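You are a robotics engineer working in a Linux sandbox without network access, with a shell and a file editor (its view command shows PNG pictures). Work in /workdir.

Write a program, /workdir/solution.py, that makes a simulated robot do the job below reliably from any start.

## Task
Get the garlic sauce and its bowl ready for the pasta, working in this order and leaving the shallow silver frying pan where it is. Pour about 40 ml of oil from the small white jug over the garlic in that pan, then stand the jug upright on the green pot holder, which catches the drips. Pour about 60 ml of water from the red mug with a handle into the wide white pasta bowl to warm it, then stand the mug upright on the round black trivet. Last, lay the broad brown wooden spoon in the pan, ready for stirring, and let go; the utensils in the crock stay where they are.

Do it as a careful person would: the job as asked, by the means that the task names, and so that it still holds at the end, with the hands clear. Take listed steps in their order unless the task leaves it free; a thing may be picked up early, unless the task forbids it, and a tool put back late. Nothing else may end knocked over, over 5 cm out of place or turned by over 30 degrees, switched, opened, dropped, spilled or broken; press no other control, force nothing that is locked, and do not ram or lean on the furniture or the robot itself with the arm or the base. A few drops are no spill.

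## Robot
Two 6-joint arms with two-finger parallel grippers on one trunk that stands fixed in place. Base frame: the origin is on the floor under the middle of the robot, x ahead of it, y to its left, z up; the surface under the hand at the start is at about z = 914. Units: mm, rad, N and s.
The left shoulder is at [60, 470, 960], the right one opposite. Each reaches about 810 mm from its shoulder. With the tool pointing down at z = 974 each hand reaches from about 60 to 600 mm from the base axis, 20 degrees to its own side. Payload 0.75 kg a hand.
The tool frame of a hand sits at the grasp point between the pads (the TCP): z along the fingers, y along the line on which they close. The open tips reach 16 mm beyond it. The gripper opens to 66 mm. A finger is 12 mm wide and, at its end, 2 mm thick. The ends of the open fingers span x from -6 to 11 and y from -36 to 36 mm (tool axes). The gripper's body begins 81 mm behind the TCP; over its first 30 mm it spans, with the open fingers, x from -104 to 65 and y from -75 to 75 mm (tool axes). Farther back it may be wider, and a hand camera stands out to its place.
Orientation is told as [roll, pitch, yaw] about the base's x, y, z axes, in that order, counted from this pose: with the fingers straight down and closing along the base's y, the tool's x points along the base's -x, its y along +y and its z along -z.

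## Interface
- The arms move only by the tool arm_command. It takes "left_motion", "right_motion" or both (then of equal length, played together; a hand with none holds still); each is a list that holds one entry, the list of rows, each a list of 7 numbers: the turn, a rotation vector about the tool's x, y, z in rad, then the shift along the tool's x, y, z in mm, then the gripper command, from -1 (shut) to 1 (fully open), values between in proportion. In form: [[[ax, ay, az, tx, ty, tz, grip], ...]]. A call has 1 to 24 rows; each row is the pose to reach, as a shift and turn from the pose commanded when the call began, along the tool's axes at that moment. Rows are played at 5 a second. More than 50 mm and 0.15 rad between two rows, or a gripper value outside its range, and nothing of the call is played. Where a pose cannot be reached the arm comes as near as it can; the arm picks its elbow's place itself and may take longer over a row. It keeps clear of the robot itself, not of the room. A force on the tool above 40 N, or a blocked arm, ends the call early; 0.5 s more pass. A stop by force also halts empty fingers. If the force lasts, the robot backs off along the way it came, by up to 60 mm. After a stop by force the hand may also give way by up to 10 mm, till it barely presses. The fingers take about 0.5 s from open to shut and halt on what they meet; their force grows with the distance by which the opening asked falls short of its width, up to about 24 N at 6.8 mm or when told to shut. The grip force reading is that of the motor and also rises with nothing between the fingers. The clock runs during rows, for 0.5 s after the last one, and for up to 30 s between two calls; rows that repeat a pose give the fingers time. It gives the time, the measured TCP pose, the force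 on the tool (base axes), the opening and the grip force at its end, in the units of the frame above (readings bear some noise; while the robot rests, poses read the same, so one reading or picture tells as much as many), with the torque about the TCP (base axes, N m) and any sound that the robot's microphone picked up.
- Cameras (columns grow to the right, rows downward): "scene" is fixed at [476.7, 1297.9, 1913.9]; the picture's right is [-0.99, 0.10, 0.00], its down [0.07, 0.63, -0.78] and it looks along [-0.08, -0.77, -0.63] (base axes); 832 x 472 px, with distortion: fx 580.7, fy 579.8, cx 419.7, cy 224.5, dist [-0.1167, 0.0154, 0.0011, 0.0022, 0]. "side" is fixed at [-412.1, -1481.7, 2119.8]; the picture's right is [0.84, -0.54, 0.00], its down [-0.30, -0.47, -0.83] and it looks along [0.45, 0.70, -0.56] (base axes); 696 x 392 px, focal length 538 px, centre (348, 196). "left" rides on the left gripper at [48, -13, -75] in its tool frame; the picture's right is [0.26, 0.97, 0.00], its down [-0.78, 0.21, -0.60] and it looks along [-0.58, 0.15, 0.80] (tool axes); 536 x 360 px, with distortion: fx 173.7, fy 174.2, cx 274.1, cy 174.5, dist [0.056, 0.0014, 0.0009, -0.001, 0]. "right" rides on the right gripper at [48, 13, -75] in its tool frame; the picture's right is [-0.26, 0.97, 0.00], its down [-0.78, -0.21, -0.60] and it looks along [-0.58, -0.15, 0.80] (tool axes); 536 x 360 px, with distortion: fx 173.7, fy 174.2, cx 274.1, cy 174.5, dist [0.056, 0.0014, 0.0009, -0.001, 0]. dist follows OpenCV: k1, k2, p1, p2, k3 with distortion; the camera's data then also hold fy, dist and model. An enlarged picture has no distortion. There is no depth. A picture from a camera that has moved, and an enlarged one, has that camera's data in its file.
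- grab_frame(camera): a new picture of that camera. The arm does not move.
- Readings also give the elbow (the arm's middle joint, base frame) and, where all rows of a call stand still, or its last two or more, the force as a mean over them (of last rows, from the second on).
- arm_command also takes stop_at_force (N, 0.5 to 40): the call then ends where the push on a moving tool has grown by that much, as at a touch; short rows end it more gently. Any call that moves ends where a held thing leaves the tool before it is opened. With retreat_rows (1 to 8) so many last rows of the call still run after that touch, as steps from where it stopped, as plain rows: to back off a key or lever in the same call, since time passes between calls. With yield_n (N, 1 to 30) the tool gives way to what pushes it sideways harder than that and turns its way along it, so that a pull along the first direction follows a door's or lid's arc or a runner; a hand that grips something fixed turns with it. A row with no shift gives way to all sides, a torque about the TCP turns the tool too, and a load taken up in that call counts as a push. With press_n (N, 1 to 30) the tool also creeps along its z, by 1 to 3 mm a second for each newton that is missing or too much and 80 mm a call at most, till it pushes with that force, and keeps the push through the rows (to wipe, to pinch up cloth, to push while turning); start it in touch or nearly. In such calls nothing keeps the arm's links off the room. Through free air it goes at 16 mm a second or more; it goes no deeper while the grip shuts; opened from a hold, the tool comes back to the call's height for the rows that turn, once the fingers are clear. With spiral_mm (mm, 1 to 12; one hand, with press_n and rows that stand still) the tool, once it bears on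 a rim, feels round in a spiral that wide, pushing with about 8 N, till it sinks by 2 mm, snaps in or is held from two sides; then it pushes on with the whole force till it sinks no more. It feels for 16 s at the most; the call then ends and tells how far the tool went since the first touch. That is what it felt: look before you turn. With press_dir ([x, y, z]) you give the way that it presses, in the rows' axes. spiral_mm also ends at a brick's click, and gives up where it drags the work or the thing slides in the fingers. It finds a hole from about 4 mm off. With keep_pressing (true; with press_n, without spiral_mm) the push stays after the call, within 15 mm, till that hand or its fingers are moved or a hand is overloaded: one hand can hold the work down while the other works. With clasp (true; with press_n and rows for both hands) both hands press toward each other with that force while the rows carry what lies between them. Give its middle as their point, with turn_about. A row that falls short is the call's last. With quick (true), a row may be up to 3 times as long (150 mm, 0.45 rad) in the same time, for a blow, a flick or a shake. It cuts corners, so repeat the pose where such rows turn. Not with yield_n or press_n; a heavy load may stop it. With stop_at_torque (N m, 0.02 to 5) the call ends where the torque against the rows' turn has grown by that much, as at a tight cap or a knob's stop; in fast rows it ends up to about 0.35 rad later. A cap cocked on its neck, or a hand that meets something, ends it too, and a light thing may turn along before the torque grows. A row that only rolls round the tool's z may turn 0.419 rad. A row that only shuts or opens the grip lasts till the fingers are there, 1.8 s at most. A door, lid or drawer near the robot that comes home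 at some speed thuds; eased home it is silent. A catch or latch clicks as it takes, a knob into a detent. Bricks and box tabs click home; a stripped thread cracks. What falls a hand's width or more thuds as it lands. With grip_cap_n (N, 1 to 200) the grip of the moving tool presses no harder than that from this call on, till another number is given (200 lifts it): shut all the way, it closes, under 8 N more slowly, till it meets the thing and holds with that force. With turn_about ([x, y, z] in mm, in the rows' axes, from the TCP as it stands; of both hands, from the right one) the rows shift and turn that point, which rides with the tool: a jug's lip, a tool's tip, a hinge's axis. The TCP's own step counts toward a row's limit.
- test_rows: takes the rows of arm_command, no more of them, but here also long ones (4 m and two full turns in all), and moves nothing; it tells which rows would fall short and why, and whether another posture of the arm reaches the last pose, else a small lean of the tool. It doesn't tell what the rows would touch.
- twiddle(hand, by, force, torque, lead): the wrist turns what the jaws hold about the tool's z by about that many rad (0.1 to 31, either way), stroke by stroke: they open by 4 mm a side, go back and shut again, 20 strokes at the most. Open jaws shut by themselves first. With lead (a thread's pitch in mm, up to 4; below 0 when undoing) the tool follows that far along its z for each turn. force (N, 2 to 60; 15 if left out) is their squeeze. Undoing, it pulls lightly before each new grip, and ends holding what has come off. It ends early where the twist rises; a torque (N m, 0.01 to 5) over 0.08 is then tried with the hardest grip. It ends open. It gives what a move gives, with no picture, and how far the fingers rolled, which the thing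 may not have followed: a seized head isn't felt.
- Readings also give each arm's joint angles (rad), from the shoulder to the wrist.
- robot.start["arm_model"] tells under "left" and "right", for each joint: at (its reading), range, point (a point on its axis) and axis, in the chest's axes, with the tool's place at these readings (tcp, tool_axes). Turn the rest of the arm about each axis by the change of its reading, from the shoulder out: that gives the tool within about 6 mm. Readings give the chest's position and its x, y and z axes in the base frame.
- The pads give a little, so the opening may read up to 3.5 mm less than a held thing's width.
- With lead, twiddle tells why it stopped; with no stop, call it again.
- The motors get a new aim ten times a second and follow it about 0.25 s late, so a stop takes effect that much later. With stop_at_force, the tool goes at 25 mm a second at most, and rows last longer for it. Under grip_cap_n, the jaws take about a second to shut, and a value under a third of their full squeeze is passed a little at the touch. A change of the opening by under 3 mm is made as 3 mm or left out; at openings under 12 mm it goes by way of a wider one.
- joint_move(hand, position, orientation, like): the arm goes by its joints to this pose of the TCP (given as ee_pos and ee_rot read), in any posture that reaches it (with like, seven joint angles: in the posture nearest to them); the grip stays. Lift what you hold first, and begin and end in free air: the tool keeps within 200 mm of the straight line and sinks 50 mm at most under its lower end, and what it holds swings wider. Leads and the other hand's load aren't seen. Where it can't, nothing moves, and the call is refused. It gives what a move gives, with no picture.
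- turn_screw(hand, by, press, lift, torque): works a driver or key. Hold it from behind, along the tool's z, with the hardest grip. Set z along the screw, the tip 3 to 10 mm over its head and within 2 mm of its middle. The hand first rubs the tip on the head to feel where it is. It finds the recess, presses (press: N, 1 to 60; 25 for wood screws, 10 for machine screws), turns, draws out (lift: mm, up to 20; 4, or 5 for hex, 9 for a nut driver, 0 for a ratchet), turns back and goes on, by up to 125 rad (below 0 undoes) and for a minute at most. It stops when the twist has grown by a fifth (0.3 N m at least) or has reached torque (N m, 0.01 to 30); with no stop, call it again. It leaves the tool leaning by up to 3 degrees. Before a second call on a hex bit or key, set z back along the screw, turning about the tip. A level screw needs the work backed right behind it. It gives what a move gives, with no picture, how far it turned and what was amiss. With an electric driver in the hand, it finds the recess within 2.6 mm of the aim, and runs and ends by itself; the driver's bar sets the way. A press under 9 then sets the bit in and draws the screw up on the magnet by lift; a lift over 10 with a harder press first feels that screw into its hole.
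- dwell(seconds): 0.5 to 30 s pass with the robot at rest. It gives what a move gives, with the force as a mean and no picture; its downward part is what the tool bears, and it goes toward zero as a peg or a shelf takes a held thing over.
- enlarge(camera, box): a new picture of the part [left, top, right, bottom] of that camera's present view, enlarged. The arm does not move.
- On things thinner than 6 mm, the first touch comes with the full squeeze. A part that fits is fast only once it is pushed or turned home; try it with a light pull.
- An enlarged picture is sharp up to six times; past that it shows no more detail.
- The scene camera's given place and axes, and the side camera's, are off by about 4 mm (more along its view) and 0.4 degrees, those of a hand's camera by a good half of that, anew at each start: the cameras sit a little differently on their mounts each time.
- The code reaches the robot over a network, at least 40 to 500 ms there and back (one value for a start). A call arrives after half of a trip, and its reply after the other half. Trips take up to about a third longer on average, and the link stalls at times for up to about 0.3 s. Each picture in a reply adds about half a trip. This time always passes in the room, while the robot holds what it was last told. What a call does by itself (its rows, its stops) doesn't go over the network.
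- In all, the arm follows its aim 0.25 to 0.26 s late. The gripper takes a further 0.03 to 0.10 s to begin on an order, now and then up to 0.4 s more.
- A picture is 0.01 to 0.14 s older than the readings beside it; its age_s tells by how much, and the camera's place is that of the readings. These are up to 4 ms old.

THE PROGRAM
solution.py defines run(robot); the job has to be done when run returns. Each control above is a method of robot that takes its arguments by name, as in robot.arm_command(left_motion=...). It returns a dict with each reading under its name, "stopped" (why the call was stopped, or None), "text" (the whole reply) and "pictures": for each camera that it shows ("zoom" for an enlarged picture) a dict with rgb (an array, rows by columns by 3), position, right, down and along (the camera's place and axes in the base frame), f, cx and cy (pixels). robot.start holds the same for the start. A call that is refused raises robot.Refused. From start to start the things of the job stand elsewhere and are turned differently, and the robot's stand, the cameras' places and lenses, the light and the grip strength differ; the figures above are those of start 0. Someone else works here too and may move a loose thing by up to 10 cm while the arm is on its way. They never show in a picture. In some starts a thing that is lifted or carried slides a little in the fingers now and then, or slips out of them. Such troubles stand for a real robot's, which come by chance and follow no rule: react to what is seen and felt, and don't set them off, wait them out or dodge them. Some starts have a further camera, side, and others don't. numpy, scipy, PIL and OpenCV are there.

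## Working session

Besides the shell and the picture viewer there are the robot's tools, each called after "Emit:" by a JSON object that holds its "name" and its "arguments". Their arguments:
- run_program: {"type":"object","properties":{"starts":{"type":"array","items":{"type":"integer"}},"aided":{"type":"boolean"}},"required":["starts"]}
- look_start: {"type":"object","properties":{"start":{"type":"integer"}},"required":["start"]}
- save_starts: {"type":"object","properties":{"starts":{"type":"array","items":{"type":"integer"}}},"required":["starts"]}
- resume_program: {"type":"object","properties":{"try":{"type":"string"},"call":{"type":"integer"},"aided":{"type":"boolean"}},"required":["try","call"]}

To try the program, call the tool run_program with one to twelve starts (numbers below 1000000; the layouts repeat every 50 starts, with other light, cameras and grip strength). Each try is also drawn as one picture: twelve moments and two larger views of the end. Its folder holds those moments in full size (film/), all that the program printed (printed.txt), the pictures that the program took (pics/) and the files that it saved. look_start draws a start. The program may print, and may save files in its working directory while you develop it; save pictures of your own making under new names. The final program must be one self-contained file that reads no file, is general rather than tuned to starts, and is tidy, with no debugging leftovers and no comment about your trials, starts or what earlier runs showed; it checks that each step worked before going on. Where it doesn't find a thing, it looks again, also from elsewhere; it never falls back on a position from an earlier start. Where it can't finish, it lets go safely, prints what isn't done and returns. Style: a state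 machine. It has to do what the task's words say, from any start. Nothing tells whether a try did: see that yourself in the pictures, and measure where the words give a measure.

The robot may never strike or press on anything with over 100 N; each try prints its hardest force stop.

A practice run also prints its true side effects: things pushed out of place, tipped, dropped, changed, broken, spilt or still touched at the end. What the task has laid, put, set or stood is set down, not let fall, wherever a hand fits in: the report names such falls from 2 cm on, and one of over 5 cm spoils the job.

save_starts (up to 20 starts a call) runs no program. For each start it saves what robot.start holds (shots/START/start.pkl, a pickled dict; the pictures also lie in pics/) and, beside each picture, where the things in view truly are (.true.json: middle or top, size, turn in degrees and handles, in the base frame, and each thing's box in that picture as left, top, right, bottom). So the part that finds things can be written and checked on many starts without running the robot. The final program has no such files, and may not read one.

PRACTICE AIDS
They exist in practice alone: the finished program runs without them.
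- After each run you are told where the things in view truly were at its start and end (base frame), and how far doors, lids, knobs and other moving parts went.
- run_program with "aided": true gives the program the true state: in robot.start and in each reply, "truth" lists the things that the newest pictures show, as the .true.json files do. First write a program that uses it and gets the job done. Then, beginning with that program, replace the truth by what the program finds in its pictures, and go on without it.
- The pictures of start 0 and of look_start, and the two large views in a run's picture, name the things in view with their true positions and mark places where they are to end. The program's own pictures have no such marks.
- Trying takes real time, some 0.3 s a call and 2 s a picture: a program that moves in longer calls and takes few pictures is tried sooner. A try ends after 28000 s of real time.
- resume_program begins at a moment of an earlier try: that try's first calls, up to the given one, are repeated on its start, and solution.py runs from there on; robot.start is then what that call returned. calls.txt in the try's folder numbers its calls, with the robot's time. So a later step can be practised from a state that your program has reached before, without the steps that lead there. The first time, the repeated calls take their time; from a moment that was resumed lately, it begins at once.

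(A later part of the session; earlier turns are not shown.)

```bash
cd /workdir && cat src/b_pictures.py src/d_search.py; sed -n 80,183p src/a_geometry.py; sed -n 246,322p src/f_plan.py | sed -n '1,22p;50,80p'
```

```text
# ---------------------------------------------------------------- pictures

ANY, RED = 0, 1    # kinds of edge: any change of colour, or red on the inner side
Outline = namedtuple("Outline", "points tangents outward")
Edges = namedtuple("Edges", "picture pixels normals slopes")
Fit = namedtuple("Fit", "pose support")


def joined(outlines):
    return Outline(*(np.concatenate(parts) for parts in zip(*outlines)))


def outline_of(points, tangents, outward, keep=slice(None)):
    return Outline(*(part[keep] for part in (points, unit(tangents), np.broadcast_to(outward, points.shape))))


def moved(outline, frame):
    rotation = frame[:3, :3].T
    return Outline(apply(frame, outline.points), outline.tangents @ rotation, outline.outward @ rotation)


class Picture:
    """A picture with its camera model.

    `mask` and `hidden` tell which pixels and points the robot itself covers. `closer` takes an enlarged picture around some points.
    """
    DIRECTIONS = 16

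    def __init__(self, data):
        self.rgb = np.asarray(data["rgb"], np.uint8)
        self.size = np.array(self.rgb.shape[1::-1])
        self.focal = np.array([data["f"], data.get("fy") or data["f"]], float)
        self.centre = np.array([data["cx"], data["cy"]], float)
        self.distortion = np.array(data["dist"] if data.get("dist") is not None else np.zeros(5), float)
        self.pose = pose(np.column_stack([data["right"], data["down"], data["along"]]), data["position"])
        self.mask, self.hidden, self.closer, self._edge_maps = np.zeros(self.rgb.shape[:2], np.uint8), None, None, {}

    @property
    def eye(self):
        return self.pose[:3, 3]

    def project(self, points):
        local = (points - self.eye) @ self.pose[:3, :3]
        x, y = np.moveaxis(np.clip(local[..., :2] / np.maximum(local[..., 2:], 1.0), -2, 2), -1, 0)
        k1, k2, p1, p2, k3 = self.distortion
        square = x * x + y * y
        gain = 1 + square * (k1 + square * (k2 + square * k3))
        return self.centre + self.focal * np.stack([x * gain + 2 * p1 * x * y + p2 * (square + 2 * x * x),
                                                    y * gain + 2 * p2 * x * y + p1 * (square + 2 * y * y)], -1)

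    def shows(self, points):
        pixels = self.project(points)
        shown = ((pixels > 3) & (pixels < self.size - 4)).all(-1) & (self.lookup(self.mask, pixels) == 0)
        return shown & ~self.hidden(points) if self.hidden else shown

    def cover(self, clouds):
        """Hide all that lies behind the hull of one of these clouds of points."""
        self.mask, self.hidden = 0 * self.mask, None
        for cloud in clouds:
            cv2.fillConvexPoly(self.mask, cv2.convexHull(self.project(cloud).astype(np.int32)), 1)

    def lookup(self, image, pixels):
        index = np.clip(np.round(pixels).astype(int), 0, self.size - 1)
        return image[index[..., 1], index[..., 0]]

    def sample(self, image, pixels):
        pixels = pixels.astype(np.float32)
        return cv2.remap(image, pixels[..., 0], pixels[..., 1], cv2.INTER_LINEAR, borderMode=cv2.BORDER_REPLICATE)

    @cached_property
    def colour(self):
        """Log brightness, redness and yellowness: their steps hardly depend on the light."""
        logs = np.log(cv2.GaussianBlur(self.rgb.astype(np.float32), (0, 0), 0.8 if self.distortion.any() else 1.2) + 12)
        return np.dstack([logs.mean(2), 2.5 * (logs[..., 0] - logs[..., 1]), 2.5 * (logs[..., 1] - logs[..., 2])])

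    def edge_layers(self, kind):
        """Strength (0 to 1) of the edges, for one direction after the other."""
        colour = self.colour if kind == ANY else self.colour[..., 1].copy()
        across, down = (cv2.Sobel(colour, cv2.CV_32F, k, 1 - k) / 8 for k in (1, 0))
        slopes = (across * np.float32(np.cos(a)) + down * np.float32(np.sin(a)) for a in around(self.DIRECTIONS))
        if kind == RED:
            slopes = list(slopes)
            return ((-slope - 2 * abs(slopes[k - self.DIRECTIONS // 4])) / (abs(slope) + 0.1) for k, slope in enumerate(slopes))
        sizes = [cv2.sqrt(cv2.transform(s * s, np.ones((1, 3), np.float32))) for s in islice(slopes, self.DIRECTIONS // 2)]
        return ((size - 2 * sizes[k - self.DIRECTIONS // 4]) / (size + 0.03) for k, size in enumerate(sizes))

    def edge_map(self, kind, slack):
        """Strength (0 to 255) of the edges within `slack` pixels, by direction."""
        if (kind, slack) not in self._edge_maps:
            if slack:
                kernel = cv2.getStructuringElement(cv2.MORPH_ELLIPSE, (slack // 2 * 2 + 1,) * 2)
                layers = [cv2.GaussianBlur(cv2.dilate(layer, kernel), (0, 0), slack / 2) for layer in self.edge_map(kind, 0)]
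            else:
                layers = [(255 * np.clip(layer, 0, 1)).astype(np.uint8) for layer in self.edge_layers(kind)]
            self._edge_maps[kind, slack] = np.array(layers)
        return self._edge_maps[kind, slack]

    def normals(self, outline):
        """Where an outline lies in the picture, and its outward normals there."""
        pixels = self.project(outline.points)
        along = unit(self.project(outline.points + 0.3 * outline.tangents) - pixels)
        normals = along[:, ::-1] * [1, -1]
        outward = self.project(outline.points + 0.3 * outline.outward) - pixels
        return pixels, normals * np.where((normals * outward).sum(1) < 0, -1, 1)[:, None]

    def edge_strength(self, pixels, normals, kind, slack):
        layers, direction = self.edge_map(kind, slack), np.round((bearing(normals) + np.pi) / (2 * np.pi) * self.DIRECTIONS)
        index = np.clip(np.round(pixels).astype(int), 0, self.size - 1)
        return layers[direction.astype(int) % len(layers), index[..., 1], index[..., 0]] / 255

    def nearest_edges(self, pixels, normals, kind, span):
        """The offset along each normal to the best edge within `span` pixels, and its weight."""
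        offsets = np.arange(-span - 0.5, span + 0.6, 0.5)
        slopes = 2 * np.gradient(self.sample(self.colour, pixels[:, None] + normals[:, None] * offsets[:, None]), axis=1)
        strength = np.maximum(-slopes[..., 1], 0) / 2 if kind == RED else norm(slopes, axis=2)
        rows = np.arange(len(pixels))
        best = np.clip((strength * np.exp(-0.7 * (offsets / span) ** 2)).argmax(1), 1, len(offsets) - 2)
        before, peak, after = (strength[rows, best + k] for k in (-1, 0, 1))
        refinement = np.clip((before - after) / (2 * (before - 2 * peak + after) - 1e-9), -1, 1)
        return offsets[best] + refinement / 2, np.minimum(peak / 0.04, 1) * (peak >= np.maximum(before, after))


def visible_outline(picture, shape, frame):
    outline = moved(shape.outline(apply(inv(frame), picture.eye)), frame)
    return outline_of(*outline, picture.shows(outline.points))


def linearised(picture, shape, frame, modes):
    """A shape's edges in a picture, and how they move with each mode: a turn about its middle, with a shift."""
    outline = visible_outline(picture, shape, frame)
    if len(outline.points) < 20:
        return None
    pixels, normals = picture.normals(outline)
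    motions = [np.cross(mode[:3], outline.points - apply(frame, shape.middle)) + mode[3:] for mode in modes]
    slopes = np.stack([(picture.project(outline.points + 1e-3 * m) - pixels) / 1e-3 for m in motions], -1)
    return Edges(picture, pixels, normals, slopes)


def fit_shape(picture, shape, guess, modes):
    """Lay a shape's outline onto a picture. Each row of `modes` is a way in which the guess may be off, at a usual size."""
    return fit_views([picture], shape, guess, [modes])


def fit_views(pictures, shape, guess, modes):
    """Fit a shape to several pictures at once, with modes for each. The pose and the support are those in the first."""
    amounts, random = np.zeros(len(modes[0])), np.random.default_rng(0)

    def placed(ways):
        twist = amounts @ ways
        return shifted(turned(guess, twist[:3], apply(guess, shape.middle)), twist[3:])

    def edges():
        found = [linearised(picture, shape, placed(ways), ways) for picture, ways in zip(pictures, modes)]
        return found[0] and [view for view in found if view]

    def strength(view, steps, slack):
        return view.picture.edge_strength(view.pixels + np.tensordot(steps, view.slopes, (-1, -1)), view.normals, shape.kind, slack)

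    for slack in (16, 8, 4, 2):
        views = edges()
        if not views:
            return Fit(guess, 0.0)
        leverage = np.max([norm(view.slopes, axis=1).mean(0) for view in views], axis=0)
        if slack > 2 and leverage.max() < slack * (1.5 if slack > 8 else 1):
            continue
        width = np.minimum(1, 2.5 * slack / leverage) if amounts.any() else 1
        trials = np.vstack([0 * amounts, random.normal(size=(2500, len(amounts))) * width])
        for _ in range(5):
            scores = np.hstack([strength(view, trials, slack) for view in views]).mean(1)
            best = trials[np.argsort(0.002 / len(views) * ((amounts + trials) ** 2).sum(1) - scores)[:25]]
            trials = np.vstack([best, np.repeat(best, 20, 0) + random.normal(size=(500, len(amounts))) * best.std(0) * 0.5])
        amounts = amounts + best[0]
    for span in (4, 3, 2, 2):
        views = edges()
        if not views:
            return Fit(guess, 0.0)
        offsets, weights = np.hstack([view.picture.nearest_edges(view.pixels, view.normals, shape.kind, span) for view in views])
        slopes, step = np.vstack([np.einsum("ni,nij->nj", view.normals, view.slopes) for view in views]), 0 * amounts
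        for _ in range(6):
            weighted = slopes.T * weights / (1 + ((offsets - slopes @ step) / (0.35 * span)) ** 2) ** 2
            step = np.linalg.solve(weighted @ slopes + 4 * np.eye(len(amounts)), weighted @ offsets - 4 * amounts)
        amounts = amounts + step
    return Fit(placed(modes[0]), strength(views[0], step, 1).mean())


def straight_lines(picture):
    """The straight edges in a picture: the rays to their ends, in camera axes, and their lengths."""
    grid = np.stack(np.meshgrid(*(np.arange(0, n, 0.5) for n in picture.size)), -1)

    def rays(pixels):
        return np.insert((pixels - picture.centre) / picture.focal, 2, 1, axis=-1)

    grey = (255 * (picture.rgb.mean(2) / 255) ** 0.6).astype(np.uint8)
    straightened = picture.sample(grey, picture.project(apply(picture.pose, 2000 * rays(grid))))
    found = cv2.createLineSegmentDetector(cv2.LSD_REFINE_STD, 0.6, 0.7, 1.0).detect(straightened)[0]
    ends = np.zeros((0, 2, 2)) if found is None else found.reshape(-1, 2, 2) / 2
    lengths = norm(ends[:, 0] - ends[:, 1], axis=1)
    keep = (lengths > 10) & picture.shows(apply(picture.pose, 2000 * rays(ends.mean(1))))
    return unit(rays(ends[keep])), lengths[keep]


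def line_errors(lines, orientations):
    """For each camera orientation, the angle by which each line misses the nearest of the room's three directions."""
    normals, middles = (unit(v) @ np.swapaxes(orientations, -1, -2) for v in (np.cross(lines[:, 0], lines[:, 1]), lines.sum(1)))
    errors = normals / np.sqrt(np.maximum(1 - middles ** 2, 0.04))
    return np.take_along_axis(errors, abs(errors).argmin(-1)[..., None], -1)[..., 0]


def line_spread(lengths):
    return np.hypot(0.006, 1.2 / lengths ** 1.5)


def fixed_camera_turn(picture):
    """The small turn that makes the room's edges run along its three directions."""
    lines, lengths = straight_lines(picture)

    def residuals(scaled):
        misses = 2 * line_errors(lines, rot(0.007 * scaled) @ picture.pose[:3, :3]) / line_spread(lengths)
        return np.r_[0.7 * misses / np.sqrt(1 + misses ** 2 / 2), scaled]

    return 0.007 * least_squares(residuals, np.zeros(3)).x


# ---------------------------------------------------------------- finding things

def grid_around(centre, reach, step):
    axes = [np.arange(-r, r + 1e-6, step) for r in np.broadcast_to(reach, 2)]
    return np.insert(np.stack(np.meshgrid(*axes), -1).reshape(-1, 2), 2, 0, axis=1) + centre


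def worktop(side):
    """The spots on the counter, the stove and the middle of the robot's plate that an arm can work at."""
    spots = np.vstack([grid_around([560, 0, COUNTER], (330, 900), 6), grid_around([60, 0, COUNTER], (108, 150), 6)])
    return spots[norm((spots - SHOULDER[side])[:, :2], axis=1) < 840]


def counter_colour(picture):
    """The colour of the free counter on the left; where that is out of view, the middling colour of the picture."""
    points = grid_around([560, 400, COUNTER], (200, 350), 20)
    points = points[picture.shows(points)]
    colours = picture.lookup(picture.colour, picture.project(points)) if len(points) > 100 else picture.colour[::4, ::4]
    return np.median(colours.reshape(-1, 3), axis=0)


def masked_mean(values, shown):
    return (values * shown).sum(-1) / (shown.sum(-1) + 0.1 * shown.shape[-1]) * 1.1


def all_round(strength, shown, normals):
    """A mean of edge strengths that is high only if the edges show on all sides."""
    sectors = np.eye(8)[np.round(bearing(normals) / (np.pi / 4)).astype(int) % 8]
    means = ((strength * shown) @ sectors + 0.4) / (shown @ sectors + 2)
    return np.exp(np.log(means).mean(-1))


def match(picture, shape, spots, yaw, reference, slack):
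    """How well colours and edges fit the shape if it stands on each of these neighbouring spots."""
    frame = pose(spin(Z, yaw), spots.mean(0))
    eye, steps = apply(inv(frame), picture.eye), (spots - frame[:3, 3])[:, None]

    def looks(pixels):
        return shape.looks(*np.moveaxis(picture.sample(picture.colour, pixels) - reference, -1, 0))

    points = apply(frame, shape.patch(eye)) + steps
    pixels = picture.project(points)
    scores = masked_mean(looks(pixels), picture.shows(points))
    likely = scores > 0.2
    if likely.any():
        outline = moved(shape.outline(eye), frame)
        points, normals = outline.points + steps[likely], picture.normals(outline)[1]
        pixels = picture.project(points)
        strength = picture.edge_strength(pixels, normals, shape.kind, slack)
        if shape.stands_out:
            strength *= 1 - 0.7 * looks(pixels + normals * 12 * picture.focal[0] / norm(eye))
        scores[likely] *= all_round(strength, picture.shows(points), normals)
    return scores * likely


def best_place(picture, shape, spots, reference):
    scores = np.array([match(picture, shape, spots, yaw, reference, 1) for yaw in shape.yaws])
    turn, spot = np.unravel_index(scores.argmax(), scores.shape)
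    return scores.max(), pose(spin(Z, shape.yaws[turn]), spots[spot])


def likely_places(picture, shape, spots, reference):
    """The best few poses of a shape on or near the spots, each with its score."""
    tiles = np.unique(spots // 250, axis=0, return_inverse=True)[1].ravel()
    scores = np.zeros(len(spots))
    for tile in range(tiles.max() + 1):
        scores[tiles == tile] = match(picture, shape, spots[tiles == tile], 0.0, reference, 2)
    found = []
    while len(found) < 6 and scores.max() > 0.02:
        seed = spots[scores.argmax()]
        scores[norm(spots - seed, axis=1) < 50] = 0
        found.append(best_place(picture, shape, grid_around(seed, shape.reach / 5, 2.5), reference))
    return sorted(found, key=lambda item: -item[0])


def blade_match(picture, colours, utensil, frames):
    """How well a map of the blade's colours fills the blade in each pose, and no more than that."""
    inside, outside = (masked_mean(picture.lookup(colours, picture.project(points)), picture.shows(points))
                       for points in (apply(frames, ring[ring[:, 0] > 80]) for ring in map(utensil.grown, (-10, 12))))
    return inside * (1 - outside)


def likely_lies(picture, colours, utensil, spots):
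    """The best few poses of a utensil with its blade over one of the spots, level or with its handle propped up."""
    def score(frames):
        points = apply(frames, utensil.hull[::2])
        pixels = picture.project(points)
        along = picture.project(apply(frames, (utensil.hull + utensil.tangents)[::2])) - pixels
        edges = picture.edge_strength(pixels, along[..., ::-1] * [1, -1], utensil.kind, 2)
        return blade_match(picture, colours, utensil, frames) * masked_mean(edges, picture.shows(points))

    spots = spots[picture.shows(spots) & (picture.lookup(colours, picture.project(spots)) > 0.4)]
    if not len(spots):
        return []
    turns = (spin(Z, around(120))[:, None] @ spin(Y, [0, 0.18])).reshape(-1, 1, 3, 3)
    frames, found = pose(turns, spots) @ pose(position=-utensil.blade), []
    scores = np.array([score(row) for row in frames])
    while len(found) < 4 and scores.max() > 0.08:
        turn, spot = np.unravel_index(scores.argmax(), scores.shape)
        found.append(frames[turn, spot])
        note("lie", scores.max())
        scores[(turns[:, 0, :, 0] @ turns[turn, 0, :, 0] > 0.97)[:, None] & (norm(spots - spots[spot], axis=1) < 50)] = 0
    return found


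def fit_utensil(picture, utensil, guesses, doubt):
    """Fit a utensil that lies about as in one of the guesses."""
    def fitted(start, size):
        turns = np.column_stack([start[:3, :3].T * [[0.012], [0.005], [0.005]], np.zeros((3, 3))])
        return fit_shape(picture, utensil, start, size * np.vstack([turns, np.eye(6)[3:]]))

    best = max((fitted(guess, doubt) for guess in guesses), key=lambda fit: fit.support)
    return fitted(best.pose, 3)


def recognise(picture, vessel, guess, tilt, shift):
    """Fit a standing vessel whose handle may point anywhere."""
    body = fit_shape(picture, vessel.plain, guess, np.diag([tilt, tilt, 1e-3, shift, shift, 3 + shift * tilt * 10])).pose
    turns = body @ pose(spin(Z, around(72)))
    scores = []
    for turn in turns:
        outline = visible_outline(picture, vessel, turn)
        scores.append((picture.edge_strength(*picture.normals(outline), vessel.kind, 4) - 0.15).sum())
    return fit_shape(picture, vessel, turns[np.argmax(scores)], np.diag([tilt, tilt, 0.08, 2, 2, 2]))


def slips(thing, frame, tool):
    """The ways in which a pinched thing may have moved in the fingers, as modes for a fit."""
    up, across, lever = frame[:3, 2], tool[:3, 1], apply(frame, thing.middle) - apply(tool, 7 * Z)
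    along = np.cross(up, across)
    hinges = [np.r_[axis, np.cross(axis, lever)] for axis in (0.04 * across, 0.045 * along, 0.12 * up)]
    return np.array(hinges + [np.r_[0.08 * up, 0, 0, 0]] + [np.r_[0, 0, 0, step] for step in (3 * up, 1.5 * across, 1.5 * along)])


def fit_in_hand(picture, thing, guess, tool):
    """Fit a pinched thing, which may have slid along the fingers or swung far round the line between the pads."""
    fits, inward = [], np.sign(apply(inv(tool) @ guess, thing.middle)[1])
    for slide, swing in sorted(product((0, 12, 24), (0, 0.17, -0.17, 0.35, -0.35, 0.55, -0.55)), key=lambda g: g[0] / 50 + abs(g[1])):
        start = turned(shifted(guess, slide * tool[:3, 2]), tool[:3, :3] @ (slide / 120 * inward, swing, 0), apply(tool, 7 * Z))
        fits.append(fit_shape(picture, thing, start, slips(thing, start, tool)))
        if fits[-1].support > (0.42 if slide or swing else 0.35):
            break
    best = max(fits, key=lambda fit: fit.support - 0.1 * norm(difference(guess, fit.pose)[:3])).pose
    return fit_shape(picture, thing, best, slips(thing, best, tool) / 2)


def fit_from_aside(picture, others, thing, frame, tool):
    """Refine a pinched thing's pose with pictures from fixed cameras. They tell well how it is tilted, but not where it is."""
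    views = [picture]
    for other in others:
        fit = fit_shape(other, thing, frame, np.diag([0.05, 0.05, 0.05, 7, 7, 7]))
        if fit.support > 0.15:
            other.pose = shifted(other.pose, apply(frame - fit.pose, thing.middle))
            views.append(other)
    hinges, shifts = slips(thing, frame, tool), np.eye(6)[3:]
    modes = [np.vstack([hinges * [1, 1, 1, *[view is picture] * 3], *(shifts * (view is other) for other in views[1:])])
             for view in views]
    return fit_views(views, thing, frame, modes).pose


VOLUMES = np.arange(5, 200, 0.5)


def filling_scores(picture, vessel, frame):
    """For each of VOLUMES, how clearly the picture shows the edge that so much liquid would draw on the inner wall."""
    wall, up = vessel.inner_wall(np.arange(vessel.floor + 2, vessel.height - 4, 0.4)[:, None], around(120)), frame[2, :3]
    shown = vessel.open_to(wall[::5], apply(inv(frame), picture.eye)) & picture.shows(apply(frame, wall[::5]))
    shown = np.repeat(shown, 5, 0)[:len(wall)]
    if not shown.any():
        return 0 * VOLUMES
    facing = np.cross(np.gradient(wall, axis=1), np.gradient(wall, axis=0))[shown]
    level = np.cross(up, facing)
    pixels, normals = picture.normals(moved(outline_of(wall[shown], level, unit(np.cross(facing, level))), frame))

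    def step(way):
        taps = [np.sign(k) * picture.sample(picture.colour, (pixels + k * way + j * way[:, ::-1] * [1, -1])[None])[0]
                for k in (-3, -1.5, 1.5, 3) for j in (-3, 0, 3)]
        return 2 * np.mean(taps, axis=0)

    across, along = step(normals), step(normals[:, ::-1] * [1, -1])
    size = norm(across, axis=1)
    strength = np.clip((size - 1.5 * norm(along, axis=1)) / (size + 0.06), 0, 1) * vessel.wet(*across.T)
    nearness = np.maximum(1 - abs(VOLUMES[:, None] - vessel.volumes(up, wall[shown] @ up)) / 2, 0)
    return nearness @ strength / (nearness.sum(1) + 15)


def read_filling(scores, expected, doubt):
    """The volume that each picture's scores show near the one that they agree on; NaN where a picture shows none."""
    blur = np.exp(-0.5 * ((VOLUMES[:, None] - VOLUMES) / 4) ** 2)
    agreed = np.mean([(blur * row).max(1) for row in scores], axis=0) * np.exp(-0.1 * ((VOLUMES - expected) / doubt) ** 2)
    near = np.array(scores) * np.exp(-0.5 * ((VOLUMES - VOLUMES[agreed.argmax()]) / 10) ** 2)
    return np.where(near.max(1) > 0.17, VOLUMES[near.argmax(1)], np.nan)


def between(a, b, mm, rad):
    """Evenly spaced poses after a, up to b."""
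    twist = difference(a, b)
    count = int(max(norm(twist[:3]) / rad, norm(twist[3:]) / mm)) + 1
    steps = np.outer(np.arange(1, count + 1) / count, twist)
    return pose(rot(steps[:, :3]) @ a[:3, :3], a[:3, 3] + steps[:, 3:])


def unit(vectors):
    return vectors / (norm(vectors, axis=-1, keepdims=True) + 1e-12)


def wrap(angle):
    return (angle + np.pi) % (2 * np.pi) - np.pi


def bearing(vector):
    return np.arctan2(vector[..., 1], vector[..., 0])


def polar(radius, angle, height=0.0):
    return np.stack(np.broadcast_arrays(radius * np.cos(angle), radius * np.sin(angle), height), -1)


def ramp(value, zero, one):
    return np.clip((value - zero) / (one - zero), 0, 1)


def around(count):
    return np.linspace(-np.pi, np.pi, count, endpoint=False)


def apart(a, b):
    """The level distance between two poses."""
    return norm((a - b)[..., :2, 3], axis=-1)


def tilt_of(frame):
    return np.arccos(np.clip(frame[2, 2], -1, 1))


def upright(frame, height=None):
    return pose(spin(Z, bearing(frame[:3, 0])), frame[:3, 3] if height is None else [*frame[:2, 3], height])


# ---------------------------------------------------------------- kinematics

SHOULDER = {"left": np.array([60.0, 470.0, 960.0]), "right": np.array([60.0, -470.0, 960.0])}
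MIRROR = {"left": -1, "right": 1}
UPPER_ARM, FOREARM, HAND_LENGTH, ELBOW_BEND = 305.9, 300.0, 199.7, 0.196
JOINT_MIN = np.array([-3.054, -1.815, 0.035, -3.054, -1.8326, -3.054])
JOINT_MAX = np.array([3.054, 1.2217, 3.107, 3.054, 2.145, 3.054])
LONGEST_LEVER = 462    # beyond it the shoulder can hold a vessel, but not raise it
DOWN = np.diag([-1.0, 1.0, -1.0])


def inverse_kinematics(side, tools, offsets):
    """The joint readings for each tool pose, elbow up and wrist bent forward, and how many rad they have to spare."""
    reach = tools[..., :3, 3] - HAND_LENGTH * tools[..., :3, 2] - SHOULDER[side]
    distance = norm(reach, axis=-1)
    cosine = (distance ** 2 - UPPER_ARM ** 2 - FOREARM ** 2) / (2 * UPPER_ARM * FOREARM)
    elbow, waist, mirror = np.arccos(np.clip(cosine, -1, 1)), bearing(reach), MIRROR[side]
    lift = np.arccos(reach[..., 2] / distance) - np.arctan2(FOREARM * np.sin(elbow), UPPER_ARM + FOREARM * np.cos(elbow))
    wrist = np.swapaxes(spin(Z, waist) @ spin(Y, lift + elbow), -1, -2) @ tools[..., :3, :3]
    bend = np.arccos(np.clip(wrist[..., 2, 2], -1, 1))
    joints = np.stack([mirror * waist, lift - ELBOW_BEND, elbow + ELBOW_BEND, mirror * bearing(wrist[..., :2, 2]), bend,
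                       mirror * np.arctan2(wrist[..., 2, 1], -wrist[..., 2, 0])], -1) - offsets
    slack = np.minimum(joints - JOINT_MIN, JOINT_MAX - joints).min(-1)
    stretch = np.where(cosine < 1, elbow - offsets[2], 1 - cosine)
    return joints, np.minimum(slack, np.minimum(stretch - 0.1, bend - 0.1))


def forward_kinematics(side, joints):
    """The tool pose, and the places of shoulder, elbow and wrist."""
    q, mirror = np.moveaxis(joints, -1, 0), MIRROR[side]
    waist = spin(Z, mirror * q[0])
    forearm = waist @ spin(Y, q[1] + q[2])
    hand = forearm @ spin(Z, mirror * q[3]) @ spin(Y, q[4]) @ spin(Z, mirror * q[5])
    elbow = SHOULDER[side] + UPPER_ARM * (waist @ spin(Y, q[1] + ELBOW_BEND))[..., 2]
    wrist = elbow + FOREARM * forearm[..., 2]
    return pose(hand, wrist + HAND_LENGTH * hand[..., 2]), np.stack(np.broadcast_arrays(SHOULDER[side], elbow, wrist), -2)


def lever(side, joints):
    """How far from the shoulder the weight of the arm and its load acts."""
    tool, links = forward_kinematics(side, joints)
    middle = 0.3 * links[..., 1, :] + 0.5 * links[..., 2, :] + 0.2 * tool[..., :3, 3]
    return norm((middle - SHOULDER[side])[..., :2], axis=-1)


# Sections of a finger, with a margin: z, half its width, and the distances of its inner and outer face from the pad.
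FINGER = np.array([(-72, 28, 7, 34), (-56, 26, 5.5, 34), (-44, 27.5, 5, 34), (-36, 23.5, 4.5, 25), (16, 9.5, -0.5, 9)])


def behind_fingers(points, eye, gap):
    """Which points the fingers cover for the hand's camera; all in tool axes."""
    depths = np.arange(-72, 16.1, 2)
    width, inner, outer = (np.interp(depths, FINGER[:, 0], sizes) for sizes in FINGER.T[1:])
    rays = (points - eye)[..., None, :]
    share = (depths - eye[2]) / np.maximum(rays[..., 2], 1e-3)
    x, y = abs(eye[0] + share * rays[..., 0]), abs(eye[1] + share * rays[..., 1]) - gap / 2
    return ((share < 1.05) & (x < width) & (y > inner) & (y < outer)).any(-1)


        return steps[way, :end + 1]

    def linked(self, grasp, start, pours, stands):
        """The cheapest of the pours and of the stands that routes join up: the cost and the leg."""
        costs = stands.costs + self.holds([grasp], stands.frames)[0]
        for pour_cost, pour in pours[:9:3]:
            middle = start if pour is None else tilted(self.thing, pour, 0.0)
            if pour is None or self.route(grasp, start, middle) is not None:
                turns = abs(wrap(bearing(stands.frames[:, :3, 0]) - bearing(middle[:3, 0])))
                for k in np.argsort(costs + 0.15 * turns)[:4]:
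                    if costs[k] < np.inf and self.route(grasp, middle, stands.frames[k]) is not None:
                        return pour_cost + costs[k], Leg(self, grasp, pour, stands.frames[k])
        return np.inf, None


def standing(vessel, spots, costs, blocks):
    """The poses in which the vessel has room on the spots, and their costs."""
    frames = pose(spin(Z, around(24)), spots[:, None]).reshape(-1, 4, 4)
    room = load_clearance(vessel, shifted(frames, 30 * Z), blocks) > 14
    return Stands(frames[room], np.repeat(costs, 24)[room])


    ends = np.r_[goals.costs, rests.costs + np.inf]
    ends = np.minimum(ends, pause + (holds + (costs + (holds + ends).min(1, initial=np.inf))[:, None]).min(0))
    finishes = (holds + ends).min(1, initial=np.inf)
    arrivals = (takes[:, None] + holds).min(0) + pause
    detours = (holds + arrivals).min(1, initial=np.inf) + costs if pouring else np.inf + costs
    bounds = np.minimum(takes, detours) + finishes
    sights = sights if pouring else 0 * costs
    least, best = np.inf, None
    for g in np.argsort(bounds + sights):
        if bounds[g] + sights[g] + 1.5 * bool(pouring) >= least:
            break
        onward = pause + holds[g] + costs[g] + finishes[g]
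        taker = g if takes[g] <= detours[g] else (takes[:, None] + holds + onward).min(1).argmin()
        if takes[taker] == np.inf:
            continue
        pours = owners[g].pours(grasps[g], *pouring) if pouring else [(0, None)]
        if not pours or bounds[g] + pours[0][0] >= least:
            continue
        if takes[g] <= detours[g]:
            cost, leg = owners[g].linked(grasps[g], start, pours, Stands(frames, takes[g] + ends))
        else:
            cost, leg = owners[taker].linked(grasps[taker], start, [(pours[0][0], None)], Stands(frames, takes[taker] + onward))
            takes[taker] += 0 if leg else np.inf
        if cost < least:
            least, best = cost, leg
    return least, best
```

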